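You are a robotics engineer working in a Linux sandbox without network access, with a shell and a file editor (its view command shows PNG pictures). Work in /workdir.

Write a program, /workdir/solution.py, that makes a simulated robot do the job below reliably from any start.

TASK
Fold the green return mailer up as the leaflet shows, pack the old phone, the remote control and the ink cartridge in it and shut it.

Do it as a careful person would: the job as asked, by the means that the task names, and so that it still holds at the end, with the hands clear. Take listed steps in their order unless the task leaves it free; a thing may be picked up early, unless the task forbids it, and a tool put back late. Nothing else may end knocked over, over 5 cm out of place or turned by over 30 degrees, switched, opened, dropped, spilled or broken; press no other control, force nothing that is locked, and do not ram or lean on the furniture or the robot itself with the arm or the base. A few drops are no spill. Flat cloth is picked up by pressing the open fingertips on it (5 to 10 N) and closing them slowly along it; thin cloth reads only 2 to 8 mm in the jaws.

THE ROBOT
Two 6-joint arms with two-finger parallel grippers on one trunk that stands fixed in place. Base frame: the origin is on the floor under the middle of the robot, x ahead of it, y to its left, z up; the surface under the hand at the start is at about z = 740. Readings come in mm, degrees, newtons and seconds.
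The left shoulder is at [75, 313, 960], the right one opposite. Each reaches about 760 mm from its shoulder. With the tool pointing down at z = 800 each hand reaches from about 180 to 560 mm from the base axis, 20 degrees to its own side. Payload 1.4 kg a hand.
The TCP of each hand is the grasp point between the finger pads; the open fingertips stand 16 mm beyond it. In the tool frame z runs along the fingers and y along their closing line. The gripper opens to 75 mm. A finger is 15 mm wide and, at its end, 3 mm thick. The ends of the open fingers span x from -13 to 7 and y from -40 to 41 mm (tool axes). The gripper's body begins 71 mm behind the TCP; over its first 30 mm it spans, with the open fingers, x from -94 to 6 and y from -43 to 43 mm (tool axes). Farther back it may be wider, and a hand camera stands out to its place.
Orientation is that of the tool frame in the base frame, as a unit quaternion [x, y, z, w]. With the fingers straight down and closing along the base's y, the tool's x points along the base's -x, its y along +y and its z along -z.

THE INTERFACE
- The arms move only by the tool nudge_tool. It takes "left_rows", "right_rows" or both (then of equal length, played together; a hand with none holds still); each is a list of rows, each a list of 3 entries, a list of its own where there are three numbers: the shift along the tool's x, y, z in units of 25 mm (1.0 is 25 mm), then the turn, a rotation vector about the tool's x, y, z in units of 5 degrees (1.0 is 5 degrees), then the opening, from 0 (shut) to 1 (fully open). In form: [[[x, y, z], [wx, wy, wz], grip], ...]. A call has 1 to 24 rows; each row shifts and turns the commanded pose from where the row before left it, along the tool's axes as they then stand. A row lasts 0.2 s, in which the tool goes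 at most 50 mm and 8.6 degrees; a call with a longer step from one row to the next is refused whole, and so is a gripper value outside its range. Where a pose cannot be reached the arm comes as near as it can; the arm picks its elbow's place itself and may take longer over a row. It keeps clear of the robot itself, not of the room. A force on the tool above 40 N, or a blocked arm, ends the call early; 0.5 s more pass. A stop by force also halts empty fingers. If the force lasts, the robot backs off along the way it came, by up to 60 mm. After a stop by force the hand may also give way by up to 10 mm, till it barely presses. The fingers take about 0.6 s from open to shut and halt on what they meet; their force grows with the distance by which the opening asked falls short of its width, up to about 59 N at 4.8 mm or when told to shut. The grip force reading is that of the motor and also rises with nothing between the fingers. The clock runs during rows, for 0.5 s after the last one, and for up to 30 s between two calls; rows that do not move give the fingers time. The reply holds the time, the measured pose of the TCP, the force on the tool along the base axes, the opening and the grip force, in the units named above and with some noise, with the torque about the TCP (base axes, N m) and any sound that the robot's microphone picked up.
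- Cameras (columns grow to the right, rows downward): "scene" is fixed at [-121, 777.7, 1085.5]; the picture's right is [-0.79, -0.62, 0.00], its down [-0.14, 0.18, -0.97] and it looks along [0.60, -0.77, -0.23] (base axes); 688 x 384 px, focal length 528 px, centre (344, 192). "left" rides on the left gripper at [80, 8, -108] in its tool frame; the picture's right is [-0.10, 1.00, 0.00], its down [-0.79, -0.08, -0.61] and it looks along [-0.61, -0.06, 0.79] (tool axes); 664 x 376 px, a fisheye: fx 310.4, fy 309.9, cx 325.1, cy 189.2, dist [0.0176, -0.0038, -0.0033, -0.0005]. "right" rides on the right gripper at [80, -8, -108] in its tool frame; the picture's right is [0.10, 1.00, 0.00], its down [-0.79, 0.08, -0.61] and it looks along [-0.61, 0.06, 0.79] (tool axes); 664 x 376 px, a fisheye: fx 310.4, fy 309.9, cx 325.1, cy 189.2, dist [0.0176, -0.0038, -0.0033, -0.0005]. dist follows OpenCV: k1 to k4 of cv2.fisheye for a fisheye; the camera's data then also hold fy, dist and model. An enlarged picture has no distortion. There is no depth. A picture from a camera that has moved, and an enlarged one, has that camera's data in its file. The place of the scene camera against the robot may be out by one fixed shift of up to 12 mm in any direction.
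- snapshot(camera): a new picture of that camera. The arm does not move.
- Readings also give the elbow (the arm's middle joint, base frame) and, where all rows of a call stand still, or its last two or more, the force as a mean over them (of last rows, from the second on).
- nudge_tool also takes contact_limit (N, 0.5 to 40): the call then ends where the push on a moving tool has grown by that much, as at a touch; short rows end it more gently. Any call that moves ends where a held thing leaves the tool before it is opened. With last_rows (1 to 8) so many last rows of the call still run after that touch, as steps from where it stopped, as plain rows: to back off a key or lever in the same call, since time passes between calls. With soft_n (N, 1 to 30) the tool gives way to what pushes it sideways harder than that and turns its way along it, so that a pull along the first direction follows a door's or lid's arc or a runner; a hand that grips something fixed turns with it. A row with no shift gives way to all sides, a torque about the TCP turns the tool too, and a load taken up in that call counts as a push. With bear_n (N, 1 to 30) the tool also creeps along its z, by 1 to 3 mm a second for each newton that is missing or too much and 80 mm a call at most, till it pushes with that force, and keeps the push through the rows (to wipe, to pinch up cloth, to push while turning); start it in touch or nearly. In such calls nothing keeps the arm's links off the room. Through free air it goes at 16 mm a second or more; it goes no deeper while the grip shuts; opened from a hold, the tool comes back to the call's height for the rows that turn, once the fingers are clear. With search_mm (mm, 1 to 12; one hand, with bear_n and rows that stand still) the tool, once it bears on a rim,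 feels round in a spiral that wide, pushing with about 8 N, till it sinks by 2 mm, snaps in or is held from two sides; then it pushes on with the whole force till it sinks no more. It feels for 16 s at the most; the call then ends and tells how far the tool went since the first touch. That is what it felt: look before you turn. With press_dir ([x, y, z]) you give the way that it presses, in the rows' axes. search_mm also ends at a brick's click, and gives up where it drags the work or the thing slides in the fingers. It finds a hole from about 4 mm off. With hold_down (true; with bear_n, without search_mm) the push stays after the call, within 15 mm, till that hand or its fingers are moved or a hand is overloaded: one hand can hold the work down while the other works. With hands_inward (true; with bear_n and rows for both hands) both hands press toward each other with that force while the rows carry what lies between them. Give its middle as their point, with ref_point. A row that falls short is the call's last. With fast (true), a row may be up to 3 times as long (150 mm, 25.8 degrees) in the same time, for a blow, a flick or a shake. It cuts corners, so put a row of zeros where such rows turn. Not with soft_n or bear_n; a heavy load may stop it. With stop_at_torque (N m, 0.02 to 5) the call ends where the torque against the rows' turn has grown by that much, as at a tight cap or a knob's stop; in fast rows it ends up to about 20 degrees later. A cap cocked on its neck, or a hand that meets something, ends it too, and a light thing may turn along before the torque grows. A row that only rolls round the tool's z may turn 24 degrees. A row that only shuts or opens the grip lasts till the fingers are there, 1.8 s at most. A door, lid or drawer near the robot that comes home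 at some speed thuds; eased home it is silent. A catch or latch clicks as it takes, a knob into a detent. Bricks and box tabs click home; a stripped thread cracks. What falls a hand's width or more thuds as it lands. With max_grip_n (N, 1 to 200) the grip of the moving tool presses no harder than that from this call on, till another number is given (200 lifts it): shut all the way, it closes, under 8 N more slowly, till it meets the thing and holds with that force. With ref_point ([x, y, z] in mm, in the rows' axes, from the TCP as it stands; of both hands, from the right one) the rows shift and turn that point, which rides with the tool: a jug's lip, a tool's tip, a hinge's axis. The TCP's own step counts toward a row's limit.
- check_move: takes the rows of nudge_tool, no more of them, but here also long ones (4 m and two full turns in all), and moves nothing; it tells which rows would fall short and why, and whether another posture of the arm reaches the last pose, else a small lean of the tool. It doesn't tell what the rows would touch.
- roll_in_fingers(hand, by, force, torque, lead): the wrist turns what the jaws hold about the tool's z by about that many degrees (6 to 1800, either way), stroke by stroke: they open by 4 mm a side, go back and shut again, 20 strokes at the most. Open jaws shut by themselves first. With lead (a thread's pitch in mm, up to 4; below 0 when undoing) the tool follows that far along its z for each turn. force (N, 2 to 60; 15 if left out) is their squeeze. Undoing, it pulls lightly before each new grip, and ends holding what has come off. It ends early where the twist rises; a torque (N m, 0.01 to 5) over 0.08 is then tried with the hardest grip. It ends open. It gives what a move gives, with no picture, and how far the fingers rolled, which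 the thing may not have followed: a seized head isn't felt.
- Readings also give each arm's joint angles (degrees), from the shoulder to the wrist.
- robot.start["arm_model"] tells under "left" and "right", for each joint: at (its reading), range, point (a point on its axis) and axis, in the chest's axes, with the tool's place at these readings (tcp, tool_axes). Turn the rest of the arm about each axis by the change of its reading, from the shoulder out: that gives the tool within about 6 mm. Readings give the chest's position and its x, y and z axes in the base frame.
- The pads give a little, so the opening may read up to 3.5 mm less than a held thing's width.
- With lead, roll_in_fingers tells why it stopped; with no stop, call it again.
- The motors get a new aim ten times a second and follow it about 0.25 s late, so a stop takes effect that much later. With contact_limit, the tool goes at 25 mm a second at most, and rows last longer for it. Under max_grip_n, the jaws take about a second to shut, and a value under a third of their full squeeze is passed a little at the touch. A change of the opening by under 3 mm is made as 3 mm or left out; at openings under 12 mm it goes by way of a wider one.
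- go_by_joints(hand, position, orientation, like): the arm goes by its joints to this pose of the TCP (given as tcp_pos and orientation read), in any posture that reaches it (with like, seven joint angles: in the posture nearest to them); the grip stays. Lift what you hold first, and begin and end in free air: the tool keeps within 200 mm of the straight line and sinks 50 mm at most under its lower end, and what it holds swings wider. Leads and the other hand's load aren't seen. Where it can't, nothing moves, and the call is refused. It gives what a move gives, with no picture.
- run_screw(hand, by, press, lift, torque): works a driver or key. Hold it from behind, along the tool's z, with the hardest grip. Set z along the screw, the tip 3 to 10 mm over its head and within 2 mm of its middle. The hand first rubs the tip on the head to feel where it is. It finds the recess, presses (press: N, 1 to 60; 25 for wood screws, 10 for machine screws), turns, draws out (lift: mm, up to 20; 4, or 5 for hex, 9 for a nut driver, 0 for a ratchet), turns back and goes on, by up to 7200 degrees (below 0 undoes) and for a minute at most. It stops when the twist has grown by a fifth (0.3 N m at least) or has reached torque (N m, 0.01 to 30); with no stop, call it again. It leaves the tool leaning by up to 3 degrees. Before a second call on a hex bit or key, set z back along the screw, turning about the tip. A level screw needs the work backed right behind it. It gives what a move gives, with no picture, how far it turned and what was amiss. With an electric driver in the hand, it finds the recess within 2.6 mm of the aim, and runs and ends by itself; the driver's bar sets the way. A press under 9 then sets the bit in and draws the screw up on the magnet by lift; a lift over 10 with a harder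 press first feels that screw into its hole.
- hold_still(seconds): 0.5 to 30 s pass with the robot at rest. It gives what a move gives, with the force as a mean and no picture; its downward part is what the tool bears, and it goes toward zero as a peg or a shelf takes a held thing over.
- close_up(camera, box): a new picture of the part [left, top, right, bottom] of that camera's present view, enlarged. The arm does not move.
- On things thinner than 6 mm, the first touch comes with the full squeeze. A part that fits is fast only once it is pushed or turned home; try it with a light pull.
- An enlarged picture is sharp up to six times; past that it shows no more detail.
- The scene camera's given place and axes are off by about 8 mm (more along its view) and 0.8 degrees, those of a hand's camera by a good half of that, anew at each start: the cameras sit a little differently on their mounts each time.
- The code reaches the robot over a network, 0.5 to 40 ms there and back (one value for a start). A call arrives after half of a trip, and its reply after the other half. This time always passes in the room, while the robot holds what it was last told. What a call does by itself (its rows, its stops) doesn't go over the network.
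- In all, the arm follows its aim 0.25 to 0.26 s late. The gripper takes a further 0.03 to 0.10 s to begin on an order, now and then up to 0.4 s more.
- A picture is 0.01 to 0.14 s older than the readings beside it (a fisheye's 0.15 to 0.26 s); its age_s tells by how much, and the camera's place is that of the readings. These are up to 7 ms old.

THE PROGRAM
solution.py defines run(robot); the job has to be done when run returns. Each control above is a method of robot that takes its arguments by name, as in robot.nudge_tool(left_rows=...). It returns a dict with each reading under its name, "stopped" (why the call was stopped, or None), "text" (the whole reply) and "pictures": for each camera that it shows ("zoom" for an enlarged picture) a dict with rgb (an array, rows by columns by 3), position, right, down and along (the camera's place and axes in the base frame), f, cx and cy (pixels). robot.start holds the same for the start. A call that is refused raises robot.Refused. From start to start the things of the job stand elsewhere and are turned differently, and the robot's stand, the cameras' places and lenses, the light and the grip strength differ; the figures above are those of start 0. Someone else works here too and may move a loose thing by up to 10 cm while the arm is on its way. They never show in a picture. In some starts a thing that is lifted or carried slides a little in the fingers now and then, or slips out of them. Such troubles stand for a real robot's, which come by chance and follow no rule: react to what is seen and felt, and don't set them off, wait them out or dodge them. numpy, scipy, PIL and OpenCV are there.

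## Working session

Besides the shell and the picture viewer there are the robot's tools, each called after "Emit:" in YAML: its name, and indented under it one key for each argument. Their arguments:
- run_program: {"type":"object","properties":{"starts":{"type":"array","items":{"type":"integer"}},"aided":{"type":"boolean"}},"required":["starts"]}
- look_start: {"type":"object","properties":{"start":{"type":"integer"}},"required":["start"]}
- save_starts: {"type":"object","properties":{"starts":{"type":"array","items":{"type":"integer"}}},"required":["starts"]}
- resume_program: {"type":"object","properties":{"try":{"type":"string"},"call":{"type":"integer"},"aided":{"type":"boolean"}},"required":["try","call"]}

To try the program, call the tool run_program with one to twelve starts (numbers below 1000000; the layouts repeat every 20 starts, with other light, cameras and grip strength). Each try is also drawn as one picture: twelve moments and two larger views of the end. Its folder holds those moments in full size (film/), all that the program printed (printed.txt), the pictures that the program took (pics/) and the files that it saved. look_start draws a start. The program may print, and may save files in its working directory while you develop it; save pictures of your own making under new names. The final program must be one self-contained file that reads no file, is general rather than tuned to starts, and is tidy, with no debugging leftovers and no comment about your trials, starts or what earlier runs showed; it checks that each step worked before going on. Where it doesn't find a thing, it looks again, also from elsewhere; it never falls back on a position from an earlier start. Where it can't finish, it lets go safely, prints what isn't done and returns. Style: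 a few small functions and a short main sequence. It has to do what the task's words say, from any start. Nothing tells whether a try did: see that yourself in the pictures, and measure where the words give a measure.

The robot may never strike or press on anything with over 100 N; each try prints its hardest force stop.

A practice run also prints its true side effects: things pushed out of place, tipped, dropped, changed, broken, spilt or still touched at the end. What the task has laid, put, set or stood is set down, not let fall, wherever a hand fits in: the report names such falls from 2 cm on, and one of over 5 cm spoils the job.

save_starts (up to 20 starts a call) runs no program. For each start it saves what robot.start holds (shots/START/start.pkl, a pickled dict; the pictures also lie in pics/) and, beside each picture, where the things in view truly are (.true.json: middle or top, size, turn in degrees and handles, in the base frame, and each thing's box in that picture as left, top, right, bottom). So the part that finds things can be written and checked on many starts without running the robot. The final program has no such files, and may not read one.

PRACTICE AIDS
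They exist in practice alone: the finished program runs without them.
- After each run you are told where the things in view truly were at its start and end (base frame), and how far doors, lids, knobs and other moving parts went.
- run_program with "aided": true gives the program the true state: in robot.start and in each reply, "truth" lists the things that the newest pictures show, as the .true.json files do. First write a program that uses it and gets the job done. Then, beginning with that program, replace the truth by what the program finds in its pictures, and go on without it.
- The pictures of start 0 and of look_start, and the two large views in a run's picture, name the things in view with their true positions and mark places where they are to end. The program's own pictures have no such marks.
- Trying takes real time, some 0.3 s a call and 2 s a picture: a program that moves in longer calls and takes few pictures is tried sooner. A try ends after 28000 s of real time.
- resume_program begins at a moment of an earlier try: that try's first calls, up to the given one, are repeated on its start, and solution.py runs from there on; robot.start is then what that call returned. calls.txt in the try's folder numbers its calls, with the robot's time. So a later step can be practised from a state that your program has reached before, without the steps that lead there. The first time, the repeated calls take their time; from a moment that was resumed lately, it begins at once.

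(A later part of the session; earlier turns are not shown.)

```bash
cd /workdir && cat moves.py table.py
```

```text
from card import *
# --------------------------------------------------------------- basic moves


def other(name):
    return HANDS[name == "left"]


def tool(p, lean=0, toward=0, yaw=0, at=(0, 0, TIP)):
    """The hand with its point `at` on p, turned by yaw and leaning toward the heading `toward`."""
    R = rot(rot(Z, toward) @ Y, lean) @ rot(Z, yaw) @ DOWN
    return frame(R, np.array(p, float) - R @ np.array(at, float))


def standing(p, lean=0, toward=0, yaw=0):
    """The shut hand with the lowest corner of its fingertips at the height of p."""
    pose = tool(p, lean, toward, yaw)
    lowest = apply(pose, [(x, y, TIP) for x in (-5, 6) for y in (-2.5, 2.5)])[:, 2].min()
    return frame(p=(p[2] - lowest) * Z) @ pose


def raised(pose, height):
    return frame(p=height * Z) @ pose


def aloft(pose):
    return raised(pose, max(0, TABLE + 150 - pose[2, 3]))


def approach(rig, grip, **poses):
    """Come to the poses from above."""
    rig.move(speed=40, grips={name: grip for name in poses},
             **{name: [aloft(blend(rig[name].goal, pose, 0.85)), pose] for name, pose in poses.items()})


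def press(rig, force, **poses):
    approach(rig, 0, **{name: raised(p, 40) for name, p in poses.items()})
    set_down(rig, force, **poses)


def set_down(rig, force, **poses):
    """Set shut fingertips down from above and keep them bearing down."""
    rig.move(speed=12, **{name: raised(p, 6) for name, p in poses.items()})
    rig.settle(*poses, within=1.5, tries=2)
    rig.move(speed=4, **{name: raised(p, -0.5) for name, p in poses.items()})
    for share in (min(3, force), force):
        rig.bear(**{name: -share * Z for name in poses})


def lift(rig, height, *names):
    """Stop bearing down and rise."""
    for name in names:
        rig[name].push, rig[name].pusher = 0 * Z, TIP * Z
    rig.move(speed=15, **{name: raised(rig[name].goal, height) for name in names})


def pinch(rig, name, grasp, opening=0.5, force=200):
    """Come along the fingers' length and take card between them."""
    approach(rig, opening, **{name: grasp @ frame(p=-60 * Z)})
    rig.settle(name, within=2, tries=2)
    rig.move(speed=12, **{name: grasp})
    rig.squeeze(name, force)
    check(rig[name].width > 1.2, "the fingers found no card")


def let_go(rig, name, back=85, wider=18):
    """Open a pinch, draw the fingers back along their length, but hardly toward the trunk, and park."""
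    arm = rig[name]
    arm.relax()
    rig.hold(2)
    if arm.width > 1:
        rig.hold(3, **{name: max(arm.grip, min(1, (arm.width + wider) / 75))})
    arm.relax()
    arm.pusher, away = TIP * Z, -arm.goal[:3, 2]
    away[0] = max(away[0], np.interp(arm.goal[0, 3], (330, 400), (0, -0.6)))
    rig.move(speed=20, **{name: frame(p=back * unit(away)) @ arm.goal})
    park(rig, name)


def lookout(rig, name):
    s = SIDE[name]
    return tool((320, np.clip(rig.box[1, 3], -120, 40) + s * 250, TABLE + 220), 20, s * 100, -s * 80)


def park(rig, *names):
    """Go up and aside, to where the hands' cameras see the mailer."""
    names = [name for name in names if np.abs(gap(rig[name].goal, lookout(rig, name))).max() > 25]
    for name in names:
        rig[name].push, rig[name].pusher = 0 * Z, TIP * Z
    try:
        if names:
            rig.move(speed=40, **{name: aloft(rig[name].goal) for name in names})
            rig.move(speed=40, grips={name: 1 for name in names}, **{name: lookout(rig, name) for name in names})
    except Failed:
        for name in names:
            rig[name].aim = rig[name].solve(lookout(rig, name), rig[name].home)[0]
    for name in names:
        rig.anchor(name)


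def track(rig, hands=HANDS, worked=()):
    """Look where the mailer is and how far its panels are folded."""
    park(rig, *hands)
    angles, fits = {**{part: 0 for part in worked}, **rig.angle}, []
    for turn, anywhere in itertools.product((0, 25, -25), (False, True)):
        if not anywhere:
            if turn:
                rig.move(speed=40, **{name: raised(lookout(rig, name), 30) @ frame(rot(Z, turn)) for name in hands})
            pictures = [rig.look(name) for name in hands]
        fits.append(fit_mailer(pictures, rig.box, angles, worked, anywhere))
        if fits[-1][2] > 0.88:
            break
    box, angle, quality = max(fits, key=lambda fit: fit[2])
    check(quality > 0.78, "the mailer is not to be seen as it should be")
    rig.box, rig.angle = box, angle


def attempt(rig, what, done, step, *args, hands=HANDS, worked=(), goes=8):
    """Repeat a step till it has worked, with a look at the mailer after each go."""
    for _ in range(goes):
        if done():
            return
        try:
            step(rig, *args)
        except (Failed, rig.robot.Refused) as trouble:
            print("%s: %s" % (what, trouble))
            back_off(rig, *sorted(hands, key=lambda name: name not in what))
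        track(rig, hands, worked)
    check(done(), what)


def back_off(rig, *names):
    """After a mishap: let go of everything and draw back, hand by hand, since one may be in the other's way."""
    for name in names * 3:
        arm = rig[name]
        try:
            if np.abs(gap(arm.pose, lookout(rig, name))).max() > 25:
                let_go(rig, name, 70 * (arm.pose[2, 3] < TABLE + 230), 75)
        except (Failed, rig.robot.Refused):
            with contextlib.suppress(rig.robot.Refused):
                arm.aim = arm.solve(frame(p=(15, 0, 20)) @ arm.pose, arm.q)[0]
                rig.anchor(name)
from moves import *
# ---------------------------------------------------- the table and the blank

HIGH_VIEWS = [((300, 220, 950), 0, 0, 0), ((350, 200, 940), 25, 180, 0), ((330, 70, 930), 15, 150, -20)]
LOW_VIEWS = [((290, 130, 900), 0, 0, 0), ((250, 120, 810), 25, 90, -20), ((400, 100, 820), 20, 0, -80),
             ((330, 20, 830), 25, 150, -30), ((380, 130, 800), 15, -90, 30), ((260, 50, 850), 10, 180, -100),
             ((400, 130, 860), 30, 60, -60)]
CELL = 4
CELLS = np.dstack(np.meshgrid(np.arange(100, 900, CELL), np.arange(-600, 600, CELL), indexing="ij"))


def tour(rig, name, views):
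    """Pictures of one hand from its lookout and from the given poses."""
    s, pictures = SIDE[name], [rig.look(name)]
    for (x, y, z), lean, toward, yaw in views:
        try:
            rig.move(speed=40, **{name: tool((x, s * y, z), lean, s * toward, s * yaw)})
        except Failed:
            continue
        pictures.append(rig.look(name))
    park(rig, name)
    return pictures


def survey(rig, views):
    """Calibrate both arms on pictures of the flat blank, and so find it; gives the pictures."""
    for _ in range(3):
        park(rig, *HANDS)
        tours = {name: tour(rig, name, views) for name in HANDS}
        pictures, good = tours["left"] + tours["right"], []
        for picture in pictures:
            box = fit_mailer([picture], rig.box, {}, anywhere=True)[0]
            picture["blank"], picture["spread"], picture["edges"] = fit_blank(picture, picture["into"] @ box)
            if picture["edges"] > 80:
                good.append(picture)
                rig.box = box
        if len(good) > 0.7 * len(pictures):
            tips = {name: (tours[name][0], finger_tips(tours[name], rig[name])) for name in HANDS}
            for name in HANDS:
                rig[name].clear = cv2.erode(np.float32(never_dark(tours[name]) > 0.7), np.ones((9, 9)))
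            rig.box, misses = calibrate(rig, good, tips, rig.box)
            if np.mean(np.abs(misses) > 5) < 0.03:
                for name, (picture, *_) in tours.items():
                    if picture["edges"] > 80:
                        rig[name].trim = picture["blank"] @ inv(rig.box) @ rig.camera(picture)
                return [dict(p, into=inv(rig.camera(p)), clear=rig[p["hand"]].clear) for p in pictures]
    raise Failed("the flat mailer was not found")


def from_above(pictures, height):
    """The mean colours that the pictures show on the cells of a level plane, and which cells are seen at all."""
    sums, counts = 0, 0
    for picture in pictures:
        points = apply(picture["into"], np.dstack([CELLS, np.full(CELLS.shape[:2], TABLE + height)]))
        pixels = project(picture, points)
        seen = (sample(picture["clear"], pixels) > 0.99) & (points[..., 2] > 0)
        sums, counts = sums + sample(colours(picture), pixels) * seen[..., None], counts + seen
    return sums / np.maximum(counts, 1)[..., None], counts > 0


def footprint(box, margin):
    """The cells that the flat blank covers, with a margin."""
    corners = (apply(box, np.c_[OUTLINE, 0 * OUTLINE[:, 0]])[:, :2] - CELLS[0, 0]) / CELL
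    outside = cv2.fillPoly(np.ones(CELLS.shape[:2], np.uint8), [np.round(corners[:, ::-1]).astype(np.int32)], 0)
    return cv2.distanceTransform(outside, cv2.DIST_L2, 3) * CELL <= margin


def plan(rig, pictures):
    """Note the table's left edge, and choose free places for the blank in good reach: a straight one and a turned one."""
    top, seen = from_above(pictures, 0)
    wood = np.where(seen & ~footprint(rig.box, 8), top[..., 1], 1)
    x, y = CELLS[:, 0, 0], CELLS[0, :, 1]
    taken = (wood < 0.4) & (x > 285)[:, None]
    table = np.percentile(wood[(x > 280) & (x < 700)], 60, axis=0)
    rig.edge = y[np.cumsum((table - 0.85) * (y > 150)).argmax()]

    def cost(place):
        box = planar(*place)
        room = footprint(box, 8)
        for spot in apply(box, [(u, s * v, 0) for u, v in ((0, 262), (85, 158)) for s in (1, -1)]):
            room |= np.linalg.norm(CELLS - spot[:2], axis=2) < 22
        a, b, _ = place
        return (taken & room).sum() + ((a - 348 + 0.1 * abs(b)) / 5) ** 2 + (b / 20) ** 2 + 3 * max(0, 340 - a)

    straight = min(itertools.product(range(328, 357, 4), range(-88, 41, 8), [0]), key=cost)
    turned = min(itertools.product(range(324, 337, 4), range(-24, 25, 8), (-24, 24)), key=cost)
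    return planar(*straight), planar(*turned)


def drag(rig, goal):
    """Draw the flat blank to the goal by two fingertips on its side walls."""
    def tip(name):
        p = apply(rig.box, (25, SIDE[name] * 150, CARD))
        x, y, _ = rig[name].points[0] - p
        return standing(p, np.interp(np.hypot(x, y), (435, 590), (0, 40)), np.degrees(np.arctan2(y, x)), -SIDE[name] * 70)

    press(rig, 5, **{name: tip(name) for name in HANDS})
    end = {name: goal @ inv(rig.box) @ rig[name].pose for name in HANDS}
    way = {name: unit(end[name][:3, 3] - rig[name].pose[:3, 3]) for name in HANDS}
    rig.move(speed=8, pushes={name: -5 * Z + 2 * way[name] for name in HANDS},
             **{name: frame(p=3 * way[name]) @ end[name] for name in HANDS})
    rig.settle(*HANDS, within=2.5, tries=4)
    for name in HANDS:
        rig[name].relax()
    rig.hold(2)
    lift(rig, 60, *HANDS)
    rig.box = goal


def stands_at(rig, goal, within):
    off = gap(rig.box, goal)
    return np.linalg.norm(off[:2]) < within and abs(off[5]) < within / 3


def place_blank(rig, goal):
    """Draw the blank to the goal, or near it if something stops it short."""
    within = itertools.chain((9, 9, 14), itertools.repeat(20))
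    attempt(rig, "bringing the blank into place", lambda: stands_at(rig, goal, next(within)), drag, goal)


def lay_out(rig):
    """Find the blank, bring it to a good place and calibrate the arms on it there.

    If it has to stay near the trunk, it is turned for a start, which gives more room at the front wall.
    """
    rig.move(speed=40, **{name: frame(p=min(0, 280 - rig[name].goal[0, 3]) * X) @ rig[name].goal for name in HANDS})
    straight, turned = plan(rig, survey(rig, HIGH_VIEWS))
    place_blank(rig, straight)
    rig.place = planar(*rig.box[:2, 3], 0)
    if rig.box[0, 3] < 334:
        place_blank(rig, turned)
    survey(rig, LOW_VIEWS)
```

```bash
cd /workdir && cat fold.py tray.py
```

```text
from table import *
# ---------------------------------------------------------- creasing flaps

PRISE_LEANS = (2.8, 3.5, 2.2, 3.2, 1.8)  # degrees; the hand's true lean is uncertain, so each new go takes another


class Flap:
    """A flap of the blank and the hand that works it from its free edge; H lies in the crease, x outward."""

    def __init__(self, rig, name, part, crease, length, yaw, lean=10, tilt=0):
        self.rig, self.name, self.arm, self.part = rig, name, rig[name], part
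        self.crease, self.length, self.yaw, self.lean, self.tilt = planar(*crease, 0), length, yaw, lean, tilt

    @property
    def H(self):
        return self.rig.box @ self.crease

    def tip(self, x, z, lean, y):
        """The hand with the fingertip that lies y toward the crease from its middle at (x, z)."""
        corner = (6, np.sign(self.yaw) * y, TIP)
        return self.H @ tool((x, 0, z), lean, 0, self.yaw, corner) @ hinge(corner, Y, -self.tilt)

    def pad(self, radius, angle, up=0):
        """The open hand with its outer pad, `up` above the tip, on a point of the flap."""
        x, _, z = rot(Y, -angle) @ X * radius - up * rot(Y, self.lean) @ Z
        return self.tip(x, z, self.lean, -37.5)

    def go(self, speed, way, push=(0, 0, 0), angle=0):
        self.rig.move(speed=speed, pushes={self.name: self.H[:3, :3] @ rot(Y, -angle) @ push}, **{self.name: way})

    def prise(self, top, squeeze):
        """Lift the flat flap: one fingertip bears on the card by the crease while the other pad takes the edge."""
        rig, arm, name = self.rig, self.arm, self.name
        opening = min(75, self.length + 4)
        foot, lean = self.length + 6 - opening, PRISE_LEANS[rig.tries[self.part] % len(PRISE_LEANS)]
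        rig.tries[self.part] += 1

        def bear(angles, force, share):
            arm.pusher = np.array([6, np.sign(self.yaw) * share * arm.width / 2, TIP])
            self.go(8, [self.tip(foot, CARD - 0.5, lean - a, arm.width / 2) for a in angles], -force * Z)

        above = self.tip(foot, CARD, lean, opening / 2)
        approach(rig, opening / 75, **{name: raised(above, 70)})
        self.go(12, raised(above, 6))
        rig.settle(name)
        bear([0, 0, 0], 4, 0)
        bear([0, 0, 0], 15, 0)
        rig.squeeze(name, 20, (opening - 12) / 75)
        foot += 4
        bear([0, 0, 0], 15, 0.7)
        rig.squeeze(name, squeeze, (opening - 28) / 75)
        bear([2, 4, 6], 15, 1)
        bear(np.linspace(10, top, 6), 15, 1)
        check(arm.width > opening - 24, "the flap did not come up")
        self.go(4, raised(arm.goal, 3))
        rig.hold(3, **{name: 1})
        arm.pusher = TIP * Z
        self.go(20, raised(self.pad(self.length + 6, 0), 40))

    def start(self, top, squeeze):
        """Prise the flap up unless it stands open already."""
        if self.rig.angle.get(self.part, 0) < 20:
            self.prise(top, squeeze)
            self.rig.angle[self.part] = 12
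        else:
            approach(self.rig, 1, **{self.name: raised(self.pad(self.length + 6, 0), 80)})

    def carry(self, start, top=70):
        """Put the outer pad behind the edge of the flap, which stands at `start` degrees, and carry it up."""
        up = min(self.length * np.sin(np.radians(start)) - 1, 27)
        self.go(12, frame(p=self.H[:3, 0] * 8) @ self.pad(self.length, start, up))
        self.go(4, self.pad(self.length, start, up), (-4, 0, 0))
        self.go(8, [self.pad(self.length, a, up) for a in np.linspace(min(start + 10, top), top, 5)], (-1.5, 0, 3), top)

    def angle(self):
        """How far the outer fingertip has pushed the flap over, when that is beyond upright."""
        x, _, z = apply(inv(self.H) @ self.arm.pose, (6, -np.sign(self.yaw) * self.arm.width / 2, TIP))
        return np.degrees(np.arctan2(z - CARD / 2, x) + CARD / 2 / np.hypot(x, z)) % 360

    def overfold(self, top, seconds, force, rest):
        """Push the flap far past upright and keep it there, so that it springs back to upright."""
        self.carry(np.clip(self.rig.angle[self.part], 12, 70))
        aim, radius = top - 6, self.length - 12
        self.go(8, [self.pad(radius, angle) for angle in np.linspace(90, aim, 4)], force * Z, aim)
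        for _ in range(5):
            self.rig.hold(1)
            short = top - self.angle()
            if short < 2:
                break
            aim += min(short, 10)
            self.go(8, self.pad(radius, aim), force * Z, aim)
        self.rig.robot.hold_still(seconds=seconds)
        self.rig.angle[self.part] = rest
        lift(self.rig, self.length + 10, self.name)


def pin(rig, name, u, v, lean, force, z=CARD):
    """Hold the mailer down with a hand that leans to its own side; v counts toward that side."""
    s = SIDE[name]
    press(rig, force, **{name: rig.box @ standing((u, s * v, z), lean, s * 90, 0)})


def near_hand(rig):
    return HANDS[int(rig.box[1, 3] < 0)]


def front_wall(rig):
    """Fold the front wall up with the hand that has more room at the trunk."""
    turned = abs(heading(rig.box)) > 10
    flaps = [Flap(rig, name, "front", (-56.5, s * (-28 if turned else 45), 180), 73.2, s * 90, lean=4) for name, s in SIDE.items()]
    flap = max(flaps, key=lambda flap: flap.arm.fk(flap.arm.solve(flap.pad(80, 0), flap.arm.aim)[0])[0, 3])
    helper = other(flap.name)
    if turned:
        pin(rig, helper, 35, 195 + 25 * (rig.tries["front"] % 2), 38, 19)
    flap.start(34, 13)
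    if not turned:
        pin(rig, helper, 30, 45, 35, 19)
    flap.overfold(140, 25, 3.5, 83)
    lift(rig, 60, helper)


def back_ear(rig, name):
    s = SIDE[name]
    flap = Flap(rig, name, name + " back ear", (82, s * 95, s * 90), 52, -s * 90,
                tilt=np.interp(-s * rig.box[1, 3], (30, 90), (15, 28)))
    flap.start(34, 8)
    pin(rig, other(name), 5, 50, 25, 17)
    flap.overfold(152, 3, 1.5, 89)
    lift(rig, 60, other(name))


def front_ear(rig, name):
    """Pinch an ear of the standing front wall and turn it far inward with the wrist."""
    s, part = SIDE[name], name + " front ear"
    wall = rig.box @ hinge((-56.5, 0, CARD / 2), Y, rig.angle["front"] - 90)
    crease = np.array([apply(inv(rig.box) @ wall, (-56.5, 0, 42))[0] + 2, s * 95, 42])

    def at(angle, turn=0):
        return rig.box @ hinge(crease, Z, -s * angle) @ tool(crease + s * 32 * Y, yaw=s * (90 - turn))

    pin(rig, other(name), 0, 135, 20, 15)
    approach(rig, 0.55, **{name: raised(at(0, 20), 50)})
    rig.move(speed=12, **{name: at(0, 20)})
    rig.move(speed=4, grips={name: 0.1}, **{name: at(20)})
    rig.squeeze(name, 200)
    rig.move(speed=12, **{name: [at(angle) for angle in np.linspace(20, 150, 14)]})
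    check(rig[name].width > 1.2, "the ear is not in the fingers")
    rig.robot.hold_still(seconds=12)
    rig.move(speed=12, **{name: [at(angle) for angle in np.linspace(150, 88, 7)]})
    rig.hold(2, **{name: 0.3})
    rig.angle[part] = 88
    lift(rig, 60, *HANDS)


def curl(rig, name):
    """Bend both creases of a side so far that its inner wall can be rolled over later."""
    s = SIDE[name]
    flap = Flap(rig, name, name + " inner", (0, s * 174.7, s * 90), 74.7, -s * 90)
    flap.start(38, 9)
    pin(rig, other(name), 0, 0, 20, 17)
    flap.carry(10, 65)
    flap.go(16, [flap.pad(flap.length, 45, 13), flap.pad(flap.length + 12, 25, 13)])
    flap.carry(22, 70)

    def on_inner_wall(outer, inner):
        x, _, z = rot(Y, -outer) @ X * 76.5 + rot(Y, -outer - inner) @ X * 50
        return flap.tip(x - 76.5, z, 15, -37.5)

    way = [on_inner_wall(*angles) for angles in ((5, 75), (15, 80), (30, 85), (45, 95))]
    for pose in way:
        flap.go(8, pose, (-2, 0, 0))
    flap.go(16, [way[2], frame(p=rig.box[:3, 1] * s * 30) @ way[2]])
    rig.angle.update({name + " outer": 26, name + " inner": 32})
    lift(rig, 60, *HANDS)


def crease_flaps(rig):
    """Fold up the front wall and the four ears, each with the blank in its place, and curl the sides."""
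    def beyond(part, angle):
        return lambda: rig.angle.get(part, 0) > angle

    def in_place(rig, place, step, *args):
        if not stands_at(rig, place, 30):
            place_blank(rig, place)
        step(rig, *args)

    attempt(rig, "folding the front wall", beyond("front", 72), in_place, rig.box, front_wall, worked=["front"])
    for ear, step in (("back ear", back_ear), ("front ear", front_ear)):
        for name in HANDS:
            part = name + " " + ear
            attempt(rig, "folding the " + part, beyond(part, 68), in_place, rig.place, step, name,
                    worked=[part] * (step is back_ear))
    for name in HANDS:
        attempt(rig, "curling the %s side" % name, beyond(name + " outer", 12), curl, name,
                worked=[name + " outer", name + " inner"])
from fold import *
# --------------------------------------------------------- building the tray

WORK_X = 365


def raise_back_wall(rig, name, start, end):
    """Take the back wall, which stands at `start` degrees, by the ear on the hand's side and turn it up."""
    s, arm, helper = SIDE[name], rig[name], rig[other(name)]
    grasp = tool((88 + start / 5, s * 95.5, 22), end - 47, 0, 0)

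    def turned(angle):
        return rig.box @ hinge((56.5, 0, CARD / 2), Y, -angle) @ grasp

    pinch(rig, name, turned(start), 0.4)
    arm.pusher = apply(inv(grasp), (56.5, s * 95, 0))
    if start:
        slide = planar(WORK_X + 5, rig.place[1, 3], 0) @ inv(rig.box)
        rig.move(speed=6, **{hand.name: slide @ hand.goal for hand in (arm, helper) if hand.width < 10})
        rig.box = slide @ rig.box
        if helper.width < 10:
            let_go(rig, helper.name)
    rig.move(speed=8, pushes={name: -3 * Z}, **{name: turned(start + 3)})
    rig.move(speed=8, pushes={name: -5 * Z}, **{name: [turned(a) for a in np.linspace(start + 8, end, 6)]})
    rig.hold(1)
    check(arm.width > 1.2, "the back wall's ear slipped away")
    rig.box, rig.angle["back"] = frame(p=gap(arm.goal, arm.pose)[:3] * (1, 1, 0)) @ rig.box, end - 3


def side_wall(rig, name, u, tilt):
    s = SIDE[name]
    return Flap(rig, name, name + " outer", (u, s * 98.2, s * 90), 73.2, -s * 90, tilt=tilt)


def roll(rig, name):
    """With the open fingers astride a curled side, raise its outer wall and roll its inner wall into the tray."""
    flap = side_wall(rig, name, -13, 25)
    outer = rig.angle[name + " outer"]
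    slope = min(outer + rig.angle.get(name + " top", 0) + rig.angle[name + " inner"], 160)

    def on_inner_wall(first, second, lean, off=0):
        first = max(first, outer)
        x, _, z = rot(Y, -first) @ X * 76.5 + rot(Y, -max(first + second, slope)) @ X * 42
        return flap.tip(x + off, z, lean, 31)

    behind = on_inner_wall(0, 0, 48, 40)
    rig.move(speed=30, grips={name: 62 / 75}, **{name: [raised(behind, 70), behind]})
    for angles in ((0, 0, 48), (outer + 8, 58, 48), (58, 66, 46), (72, 70, 42), (85, 74, 37)):
        flap.go(8, on_inner_wall(*angles), (-1.5, 0, 0))
        check(np.linalg.norm(gap(flap.arm.goal, flap.arm.pose)[:3]) < 20, "the side is caught")
    flap.go(8, flap.tip(-50, 80, 30, 31), (-1.5, 0, 0))
    rig.angle.update({name + " outer": 50, name + " top": 36, name + " inner": 74})
    for z, lean, width in ((48, 12, 55), (42, 0, 48), (30, 0, 38), (18, 0, 28)):
        rig.move(speed=5, grips={name: width / 75}, pushes={name: flap.H[:3, :3] @ (-1, 0, -2)},
                 **{name: flap.tip(1.4, z, lean, -width / 2)})
    rig.move(speed=5, **{name: flap.tip(1.4, 20, 0, -7)})
    rig.hold(4, **{name: 12 / 75})


def latch(rig, name):
    """Bear on the wall's top with the palm, squeeze the tabs along the floor into their slots, ease the grip and press them home."""
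    flap, arm = side_wall(rig, name, 10, 35), rig[name]

    def bear(*forces, z=8, lean=0):
        arm.pusher = np.array([6, 0, -66])
        for force in forces:
            if force < 17 or np.linalg.norm(arm.force) < 30:
                flap.go(3, [flap.tip(1.4 - 1.1 * lean, z, lean, -5)] * 3, force * np.array([-0.1, -0.1 * SIDE[name], -1]))
                rig.hold(2)

    rig.heard = []
    for load in (14, 12, 16, 10, 14):
        bear(0, z=16)
        rig.hold(2, **{name: 14 / 75})
        with contextlib.suppress(CutShort):
            bear(6, load)
            for squeeze in (55, 2):
                rig.squeeze(name, squeeze)
            check(6 < arm.width < 14, "the fingers do not hold the side's two walls")
            bear(16, 19, 22)
            rig.hold(20, **{name: 14 / 75})
        if "click" in str(rig.heard):
            break
    check("click" in str(rig.heard), "the tabs did not click")
    bear(6)
    rig.hold(3, **{name: 32 / 75})
    with contextlib.suppress(CutShort):
        bear(12, 16, 19, lean=-5)
    rig.robot.hold_still(seconds=6)
    bear(0, z=16)
    let_go(rig, name, wider=0)


def roll_and_latch(rig, name):
    """Roll a side and latch it, unless it is seen to stand by itself."""
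    track(rig, [name], [name + " outer", name + " inner"])
    if rig.angle[name + " outer"] < 82:
        check(abs(heading(rig.box)) < 9, "the tray stands askew")
        roll(rig, name)
        latch(rig, name)
    rig.angle.update({name + " outer": 90, name + " top": 87, name + " inner": 93, "front": 88, "back": 89})
    rig.latched.add(name)


def build_side(rig, name):
    """Roll one side over the ears while the other hand holds the finished side, or else the back wall.

    The back wall is kept a little short of upright, so that the lid's wing stays out of the side's way.
    """
    holder = other(name)
    if holder in rig.latched:
        pinch(rig, holder, side_wall(rig, holder, 5, 35).tip(1.4, 26, 0, -5), 0.45, 15)
        if rig.box[0, 3] < WORK_X - 5 or abs(heading(rig.box)) > 6:
            rig.box = planar(WORK_X + 5, rig.place[1, 3], 0)
            rig.move(speed=6, **{holder: side_wall(rig, holder, 5, 35).tip(1.4, 26, 0, -5)})
        rig.bear(**{holder: -5 * Z})
    else:
        if rig.angle.get("back", 0) < 30:
            raise_back_wall(rig, name, 0, 47)
        raise_back_wall(rig, holder, rig.angle["back"], 88)
    attempt(rig, "rolling the %s side" % name, lambda: name in rig.latched, roll_and_latch, name, hands=[name],
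            worked=[name + " outer", name + " inner"], goes=3)
    let_go(rig, holder)


def build_tray(rig):
    first = near_hand(rig)
    for name in (first, other(first)):
        attempt(rig, "building the %s side" % name, lambda: name in rig.latched, build_side, name, worked=["back", name + " outer"])


def slide_tray(rig, goal):
    """Pinch the front wall and slide the tray over the table."""
    name = near_hand(rig)
    grasp = tool((-57, SIDE[name] * 45, 50), yaw=-SIDE[name] * 90)
    pinch(rig, name, rig.box @ grasp, 0.4, 30)
    rig.move(speed=8, **{name: goal @ grasp})
    rig.settle(name, within=2, tries=3)
    rig.box = goal
    let_go(rig, name, 60)


def place_tray(rig, x, y):
    goal = planar(x, y, 0)
    attempt(rig, "sliding the tray", lambda: stands_at(rig, goal, 12), slide_tray, goal)
```

```bash
cd /workdir && cat spot.py things.py lid.py job.py
```

```text
from tray import *
# ------------------------------------------------------- finding the things

THICK = 16.0
WOOD, DARK_GREEN, BLACK = (130, 110, 80), (25, 50, 35), (35, 35, 35)
LOOKS = {  # each top as rectangles: from and to along it, from and to across it, colour
    "old phone": [(-51, 51, -22, 22, BLACK), (-48, -6, -18, 18, (105, 105, 100)), (9, 42, -17, 17, (95, 105, 85)),
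                  (-2, 5, -17, -6, (130, 35, 30)), (-2, 5, -4, 4, (140, 140, 140)), (-2, 5, 6, 17, (40, 100, 50))],
    "remote control": [(-55, 55, -19, 19, (100, 98, 97)), (12, 35, -7, 7, (45, 45, 45)), (16, 31, -11, 11, (45, 45, 45)),
                       *[(u, u + 7, v, v + 7, (40, 40, 40)) for u in (-42, -30, -18, -6) for v in (-14, -4, 7)],
                       (20, 27, -3, 4, (135, 135, 135)), (44, 53, 4, 13, (140, 35, 30))],
    "ink cartridge": [(-36, 36, -24, 24, (180, 172, 162)), (-27, -12, -14, 14, (125, 120, 115)), (36, 41, -2, 18, BLACK),
                      (-3, 9, -16, 16, (115, 110, 105)), (14, 33, -21, 21, (30, 120, 145))]}


def tones(rgb):
    """Brightness and two tints, as logarithms, so that the light only shifts them."""
    return np.log(np.float32(rgb) + 6) @ np.float32([[0.33, 1, 0], [0.33, -1, -1.5], [0.33, 0, 1.5]])


def portrait(thing, places, ground, sides=(0, 0)):
    """The tones at places on and round a thing whose sides show by that much, and which places count."""
    canvas, (*_, length, _, width, body) = np.full((160, 160, 3), ground, np.float32), LOOKS[thing][0]
    for shift in np.linspace(0, sides, 12).round().astype(int):
        cv2.rectangle(canvas, 80 + shift[::-1] - (width, length), 79 + shift[::-1] + (width, length), np.multiply(body, 0.7), -1)
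    for u0, u1, v0, v1, colour in LOOKS[thing]:
        canvas[80 + u0:80 + u1, 80 + v0:80 + v1] = colour
    counts = np.all(np.abs(places) <= np.add(LOOKS[thing][0][1:4:2], 8), axis=-1)
    return sample(cv2.GaussianBlur(tones(canvas), (0, 0), 2.5), places[..., ::-1] + 79.5), np.float32(counts)


def grid(length, width, step):
    return np.moveaxis(np.mgrid[-length:length + 1:step, -width:width + 1:step], 0, 2).astype(float)


def view(picture, pose, places, reach=15):
    """The tones that a picture shows at places in a pose's plane, less their mean, and whether it shows them."""
    if "tones" not in picture:
        picture["tones"] = tones(cv2.GaussianBlur(picture["rgb"], (0, 0), 1))
    points = apply(picture["into"] @ pose, places @ np.eye(2, 3))
    pixels = project(picture, points)
    seen = sample(picture["clear"], pixels) * (points[..., 2] > 0)
    return centred(sample(picture["tones"], pixels), seen, reach), seen


def centred(patch, seen, reach=15):
    """A patch less its mean nearby, which takes out shadows and sheen."""
    mean = cv2.blur(patch * seen[..., None], (reach, reach)) / (cv2.blur(seen, (reach, reach))[..., None] + 1e-3)
    return (patch - mean) * seen[..., None]


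def likeness(picture, thing, start):
    """How much the picture looks like the thing at the best pose near the given x, y and heading, and that pose."""
    places = grid(*np.add(LOOKS[thing][0][1:4:2], 7), 2)
    eye = inv(picture["into"] @ planar(*start))[:3, 3]
    model = portrait(thing, places, picture.get("ground", WOOD), THICK * eye[:2] / eye[2])[0]

    def score(x):
        patch, seen = view(picture, planar(*x, TABLE + THICK), places)
        a, b = cv2.GaussianBlur(patch, (0, 0), 1), centred(model, seen)
        return 2 * np.sum(a * b) / (np.sum(a * a + b * b) + 1) * min(1, seen.mean() + 0.2)

    x = climb(score, start, (3, 1))
    return score(x), x


def sightings(picture, thing, edge):
    """The places in a picture that look most like the thing, each with its likeness."""
    top, seen = view(picture, planar(0, 0, 0, TABLE + THICK), CELLS, 41)
    fit = ((cv2.blur(seen, (11, 11)) > 0.85) & (CELLS[..., 1] < edge))[15:-15, 15:-15]
    best = []
    for angle in range(0, 360, 20):
        model, counts = portrait(thing, grid(15 * CELL, 15 * CELL, CELL) @ rot(Z, angle)[:2, :2], picture.get("ground", WOOD))
        match = np.nan_to_num(cv2.matchTemplate(top, model, cv2.TM_CCOEFF_NORMED, mask=counts), posinf=0) * fit
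        i, j = np.unravel_index(match.argmax(), match.shape)
        best.append((match[i, j], *CELLS[i + 15, j + 15], angle))
    return [likeness(picture, thing, start[1:]) for start in sorted(best)[-4:]]


def find(rig, pictures, thing, near=None):
    """The pose of a thing if the pictures show it; a pose where it is expected is tried too."""
    tried = [sighting for picture in pictures for sighting in sightings(picture, thing, rig.edge)]
    if near is not None:
        tried.append(likeness(pictures[0], thing, (*near[:2, 3], heading(near))))
    score, x = max(tried, key=lambda sighting: sighting[0])
    return planar(*x) if score > 0.6 else None
from spot import *
# ------------------------------------------------------------------ packing

SEARCH_VIEWS = [(290, 230, 950, 0, 0), (340, 220, 940, 25, 0), (290, 230, 980, 0, 40), (340, 250, 980, 35, 20),
                (330, 210, 990, 25, -30), (330, 115, 990, 0, 0)]


def within_walls(rig, spot):
    return np.all(np.abs(apply(inv(rig.box), spot[:3, 3])[:2]) < (60, 95))


def search_table(rig, things):
    """Look from ever more places till the things are found, and give their poses."""
    spots = {}
    for x, v, z, lean, yaw in SEARCH_VIEWS:
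        for name, s in SIDE.items():
            with contextlib.suppress(Failed):
                rig.move(speed=40, **{name: tool((x, rig.box[1, 3] + s * v, z), lean, 180, s * yaw)})
        pictures = [rig.look(name) for name in HANDS]
        for thing in things:
            if thing not in spots and (spot := find(rig, pictures, thing)) is not None and not within_walls(rig, spot):
                spots[thing] = spot
        if len(spots) == len(things):
            break
    park(rig, *HANDS)
    return spots


def hover(rig, name, thing, spot, grasp):
    """Come over a thing with the open hand and look again, till it lies where it is expected."""
    first = spot
    for _ in range(3):
        pose = grasp(spot)
        approach(rig, 1, **{name: frame(p=30 * unit(pose[:3, 0] * (1, 1, 0)) + 70 * Z) @ pose})
        expected, spot = spot, find(rig, [rig.look(name)], thing, spot)
        check(spot is not None and np.linalg.norm(gap(first, spot)[:2]) < 55, "the %s is not where it was expected" % thing)
        if np.linalg.norm(gap(expected, spot)[:2]) < 25:
            return spot
    raise Failed("the %s does not lie still" % thing)


def tow(rig, name, thing, spot, goal):
    """Draw a thing over the table by a fingertip on its top; the pad only grips while the hand leans under 45 degrees."""
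    arm = rig[name]

    def easy(pose):
        q, miss = arm.solve(pose, arm.aim)
        return miss < 0.5 and q[2] > 38

    def on_top(spot):
        away = unit((spot[:3, 3] - arm.points[0]) * (1, 1, 0))
        out, room = np.degrees(np.arctan2(away[1], away[0])), np.subtract(LOOKS[thing][0][1:4:2], 14)
        middle, near = apply(spot, [(0, 0, THICK), (*np.clip(-45 * away @ spot[:3, :2], -room, room), THICK)])
        if middle[0] < 330:
            return standing(middle, yaw=-SIDE[name] * 80)
        ways = [(middle, lean) for lean in range(10, 41, 5)] + [((middle + near) / 2, 40), (near, 40), (near, 42)]
        poses = [standing(top, lean, out + 180, out) for top, lean in ways]
        return next((p for p in poses if easy(p) and easy(raised(p, 30))), poses[-1])

    spot = hover(rig, name, thing, spot, on_top)
    rig.move(speed=10, grips={name: 0}, **{name: raised(on_top(spot), 30)})
    force = np.interp(spot[0, 3], (600, 740), (4, 5.5))
    set_down(rig, force, **{name: on_top(spot)})
    check(gap(arm.goal, arm.pose)[2] > -8, "the %s is not under the finger" % thing)
    rig.move(speed=10, pushes={name: -force * Z + 2 * unit(goal - spot[:3, 3])}, **{name: standing(goal + (THICK - 0.5) * Z)})
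    rig.hold(1)
    lift(rig, 60, name)
    return planar(*goal[:2], heading(spot))


def pick(rig, name, thing, spot):
    """Take a thing by its long sides and lift it a little."""
    arm = rig[name]

    def grasp(spot):
        yaw = SIDE[name] * ((SIDE[name] * heading(spot) + 125) % 180 - 125)
        return tool(spot[:3, 3] + 3 * Z, yaw=yaw)

    spot = hover(rig, name, thing, spot, lambda spot: tool(spot[:3, 3] + 3 * Z))
    rig.move(speed=25, **{name: [raised(grasp(spot), 60), raised(grasp(spot), 30)]})
    rig.settle(name, within=2, tries=2)
    rig.move(speed=8, **{name: grasp(spot)})
    rig.squeeze(name, 35)
    rig.move(speed=10, **{name: raised(grasp(spot), 20)})
    check(30 < arm.width < 54, "the %s is not in the fingers" % thing)


def lay_in(rig, name, thing, level):
    """Carry the held thing over the side wall and set it down on those that lie in the tray."""
    s, arm, width = SIDE[name], rig[name], rig[name].width
    lean, v = 17 - 2 * level, -8

    def at(u, v, z):
        return rig.box @ tool((u, v, z), lean, 180, -s * 90)

    z = CARD + THICK * level + 3 + width / 2 * np.sin(np.radians(lean))
    for way in (at(-20, s * 235, 25), [at(-12, s * 180, 100), at(8, v, 100)]):
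        rig.move(speed=20, **{name: way})
        check(abs(arm.width - width) < 5, "the %s slipped out" % thing)
        rig.carried = thing
    rig.settle(name, within=2, tries=2)
    rig.move(speed=8, **{name: at(16, v, z + 10)})
    rig.settle(name, within=1.5, tries=2)
    rig.move(speed=3, **{name: at(16, v, z - 1)})
    rig.hold(3, **{name: (width + 9) / 75})
    rig.move(speed=12, **{name: [at(16, v, z + 20), at(4, v, 110)]})
    rig.move(speed=30, **{name: at(-10, s * 200, 130)})


def put_back(rig, name, beside):
    """Set a thing that is still in the fingers down on the table."""
    arm = rig[name]
    if arm.grip == 0 and arm.width > 30:
        rig.move(speed=15, **{name: [aloft(arm.goal), tool(beside + 150 * Z), tool(beside + 8 * Z)]})


def fetch(rig, thing, spot, level):
    """Make room for the arm, draw the thing up beside the tray and put it in."""
    name = HANDS[int(spot[1, 3] < rig.box[1, 3])]
    s, shoulder = SIDE[name], rig[name].points[0]
    passing = np.interp(420, (shoulder[0], spot[0, 3]), (shoulder[1], spot[1, 3]))
    limit = max(min(s * passing - 225, rig.edge - 305 if s > 0 else np.inf), -100)
    x, y = rig.box[:2, 3]
    if s * y > limit + 12 or not -112 < y < 62 or abs(x - 365) > 35 or abs(heading(rig.box)) > 12:
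        place_tray(rig, 350, s * min(s * np.clip(y, -100, 50), limit))
    beside = np.array([320, rig.box[1, 3] + s * 245, TABLE])
    if np.linalg.norm(spot[:3, 3] - beside) > 30:
        spot = tow(rig, name, thing, spot, beside)
    pick(rig, name, thing, spot)
    try:
        before = rig.box
        track(rig, [other(name)])
        check(stands_at(rig, before, 24), "the tray has moved")
        lay_in(rig, name, thing, level)
    finally:
        put_back(rig, name, beside)


def lies_in_tray(rig, thing, level):
    """Look from above whether the thing lies on those that are in the tray."""
    name = near_hand(rig)
    s = SIDE[name]
    way = [rig.box @ tool((-10, s * v, 150), 15, 180, -s * 90) for v in (200, 20)]
    with contextlib.suppress(Failed):
        rig.move(speed=40, **{name: way})
    picture = rig.look(name)
    with contextlib.suppress(Failed):
        rig.move(speed=40, **{name: way[0]})
    park(rig, name)
    picture.update(into=picture["into"] @ frame(p=(CARD + THICK * level) * Z), ground=DARK_GREEN)
    spot = find(rig, [picture], thing, rig.box @ planar(16, -8, 90, 0))
    return spot is not None and within_walls(rig, spot)


def pack(rig):
    """Put the things in one by one, looking for them anew each time; one that is seen nowhere may be hidden in the tray."""
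    missing = list(LOOKS)
    for _ in range(12):
        spots, level = search_table(rig, missing), len(LOOKS) - len(missing)
        check(spots, "finding the " + " and the ".join(missing))
        thing = min(spots, key=lambda thing: (spots[thing][1, 3] > rig.box[1, 3], spots[thing][0, 3]))
        rig.carried = None
        try:
            fetch(rig, thing, spots[thing], level)
        except (Failed, rig.robot.Refused) as trouble:
            print("packing the %s: %s" % (thing, trouble))
            back_off(rig, *HANDS)
        track(rig)
        if thing == rig.carried and (lies_in_tray(rig, thing, level) or not search_table(rig, [thing])):
            missing.remove(thing)
        if not missing:
            return
    raise Failed("packing the " + " and the ".join(missing))
from things import *
# ---------------------------------------------------------------------- lid

LID_HINGE = np.array([57.4, 0, 74.5])
LID = 109.4


def forward(angle):
    """The direction that has turned from upright toward the front by that angle."""
    return rot(Y, -angle) @ Z


def make_room(rig):
    """Bring the open mailer to where both arms reach its lid and keep away from what stands beside the table."""
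    if rig.angle.get("lid", 0) < 20:
        place_tray(rig, 364, np.clip(rig.edge - 345, -85, -35))


def crease_wing(rig, name):
    """While the other hand holds the tuck flap: pinch a wing, turn it with the wrist, and push it on with one finger."""
    make_room(rig)
    s, B, arm = SIDE[name], rig.box, rig[name]
    crease, grasp = np.array([57.4, s * 87, 136]), tool((57.4, s * 135, 136), 62, s * 90, -s * 90)
    finger = np.sign(grasp[0, 1]) * Y

    def at(angle, width=CARD):
        turned = hinge(crease, s * Z, min(angle, 113)) @ grasp
        tip = apply(hinge(crease, s * Z, angle) @ grasp, TIP * Z)
        return B @ frame(p=tip - apply(turned, TIP * Z + finger * (width - CARD) / 2)) @ turned

    def reached():
        rig.hold(1)
        u, v, _ = apply(inv(B) @ arm.pose, TIP * Z + finger * (arm.width - CARD) / 2) - crease
        return np.degrees(np.arctan2(-u, s * v)) % 360

    aside = np.clip(105 + s * B[1, 3], 15, 70)
    pinch(rig, other(name), B @ tool(LID_HINGE + (0, -s * aside, LID + 35), 60, -s * 90, s * 90))
    start = rig.angle.get(name + " wing", 0)
    first = max(start, 28)
    askew = hinge(apply(at(start), TIP * Z), s * Z, first - start) @ at(start)
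    approach(rig, 0.55, **{name: askew @ frame(p=-55 * Z)})
    rig.settle(name, within=2, tries=2)
    rig.move(speed=12, **{name: askew})
    rig.move(speed=4, grips={name: 0.15}, **{name: at(first)})
    rig.squeeze(name, 200)
    check(arm.width > 1.2, "the wing is not in the fingers")
    rig.move(speed=12, **{name: [at(angle) for angle in np.linspace(first + 7, 113, 8)]})
    arm.pusher = TIP * Z + finger * 8.5
    rig.move(speed=5, grips={name: 17 / 75}, **{name: at(120, 17)})
    now, share = reached(), 1
    for _ in range(12):
        rig.move(speed=4, pushes={name: B[:3, :3] @ (share, -s * share / 2, 0)}, **{name: at(min(now + 18, 158), 17)})
        before, now = now, reached()
        if now > 154:
            break
        share = min(1.75, share + 0.25 * (now < before + 8))
    rig.robot.hold_still(seconds=14)
    rig.creased.add(name)
    rig.angle[name + " wing"] = 90
    rig.move(speed=10, pushes={name: 0 * Z}, **{name: [at(angle, 17) for angle in np.linspace(141, 88, 4)]})
    arm.pusher = TIP * Z
    rig.move(speed=15, **{name: arm.goal @ frame(p=-55 * Z)})
    park(rig, name)
    let_go(rig, other(name), 50)


def crease_tuck(rig, name):
    """Pinch the tuck flap and turn it forward with the wrist, while the lid is bent back to add to the angle."""
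    s, now = SIDE[name], (rig.angle.get("lid", 0), rig.angle.get("tuck", 0))

    def at(lid, tuck):
        apex = LID_HINGE + s * 20 * Y + LID * forward(lid)
        return rig.box @ hinge(apex, -Y, lid + tuck) @ tool(apex + 52 * Z, 45, s * 90, -s * 90)

    pin(rig, other(name), -25, 93, 35, 12, 77)
    pinch(rig, name, at(*now), 0.7)
    rig[name].pusher = apply(inv(at(0, 0)) @ rig.box, LID_HINGE + s * 20 * Y + LID * Z)
    rig.move(speed=10, pushes={name: rig.box[:3, :3] @ (1.5, 0, -5)}, **{name: [at(*a) for a in np.linspace(now, (-32, 114), 14)]})
    check(rig[name].width > 1.2, "the tuck flap slipped away")
    rig.robot.hold_still(seconds=12)
    rig.move(speed=12, pushes={name: 0 * Z}, **{name: [at(*a) for a in np.linspace((-32, 114), (8, 62), 8)]})
    rig.angle.update(lid=0, tuck=64)
    let_go(rig, name, 55)
    lift(rig, 40, other(name))


def shut(rig, name):
    """Astride the tuck's crease: bend the tuck in past the front wall, then press the lid down."""
    make_room(rig)
    s, B, reach = SIDE[name], rig.box, 50
    lid, tuck = rig.angle["back"] + rig.angle.get("lid", 0) - 90, rig.angle["tuck"]

    def astride(lid, tuck, width, lean, finger):
        apex = LID_HINGE + (0, s * 10, 0) + LID * forward(lid)
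        if finger < 0:
            p = apex + reach * forward(lid + tuck) - 1.4 * forward(lid + tuck + 90)
        else:
            p = apex - reach * forward(lid) - 1.4 * forward(lid + 90)
        corner = (6, finger * s * width / 2, TIP)
        return B @ tool(p, lean, 180, -s * 90, corner) @ hinge(corner, Y, -np.interp(lid, (60, 90), (58, 25)))

    def go(lid, tuck, width, lean, finger, down):
        rig[name].pusher = np.array([6, (finger > 0) * s * width / 2, TIP])
        rig.move(speed=6, grips={name: width / 75}, pushes={name: -down * Z},
                 **{name: astride(lid, tuck, width, lean, finger)})

    def lean(lid, tuck):
        return np.clip(lid + tuck / 2 - 90, -32, 24)

    inside = lid > 66 and tuck > 75
    first = astride(lid, 90, 75, 3, 1) if inside else astride(lid, tuck, 75, lean(lid, tuck), -1)
    rig.move(speed=35, grips={name: 1}, **{name: [frame(p=B[:3, 1] * s * 50) @ raised(first, 35), raised(first, 20)]})
    rig.move(speed=15, **{name: raised(first, 5)})
    rig.settle(name, within=2, tries=2)
    if not inside:
        go(lid, tuck + 3, 75, lean(lid, tuck), -1, 2)
        way = [(lid + 6, 90), (lid + 12, 100)] if lid < 12 else [(lid + 2, 114)]
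        way += [(a, b) for a, b in ((25, 106), (38, 114), (50, 118), (60, 118), (68, 114)) if a > way[-1][0]]
        for lid, tuck in way:
            go(lid, tuck, min(75, 2 * reach * np.cos(np.radians(tuck / 2)) + 2.4), lean(lid, tuck), -1, 3 + 0.5 * (lid > 20))
            check(gap(rig[name].goal, rig[name].pose)[2] < 16, "the lid does not go down")
    B = frame(p=gap(rig[name].goal, rig[name].pose)[:3] * (1, 1, 0)) @ B
    go(max(lid, 76), 90, 75, 3, 1, 7)
    go(91, 90, 75, -3, 1, 11)
    rig.robot.hold_still(seconds=20)
    rig.angle.update(lid=91, tuck=88)
    lift(rig, 120, name)


def close(rig):
    for name in HANDS:
        wing = name + " wing"
        attempt(rig, "creasing the " + wing, lambda: name in rig.creased and rig.angle[wing] > 62, crease_wing, name, worked=[wing])
    attempt(rig, "creasing the tuck flap", lambda: rig.angle.get("tuck", 0) > 50, crease_tuck, "left", worked=["lid", "tuck"])
    attempt(rig, "shutting the lid", lambda: rig.angle["lid"] > 85, shut, "left", worked=["lid", "tuck"])
    flaps = ["left wing", "right wing", "tuck"]
    track(rig, worked=flaps)
    check(all(rig.angle[part] > 60 for part in flaps), "a flap of the lid is not inside")
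from lid import *
# ------------------------------------------------------------------ the job

STAGES = {"laying out the blank": lay_out, "creasing its flaps": crease_flaps, "building the tray": build_tray,
          "packing the three things": pack, "shutting the mailer": close}


def run(robot):
    rig, to_do = Rig(robot), list(STAGES)
    try:
        while to_do:
            STAGES[to_do[0]](rig)
            to_do.pop(0)
        print("The mailer is folded, packed and shut.")
    except Exception as trouble:
        print("Stopped at: %s. Not done: %s." % (trouble, ", ".join(to_do)))
        back_off(rig, *HANDS)
```

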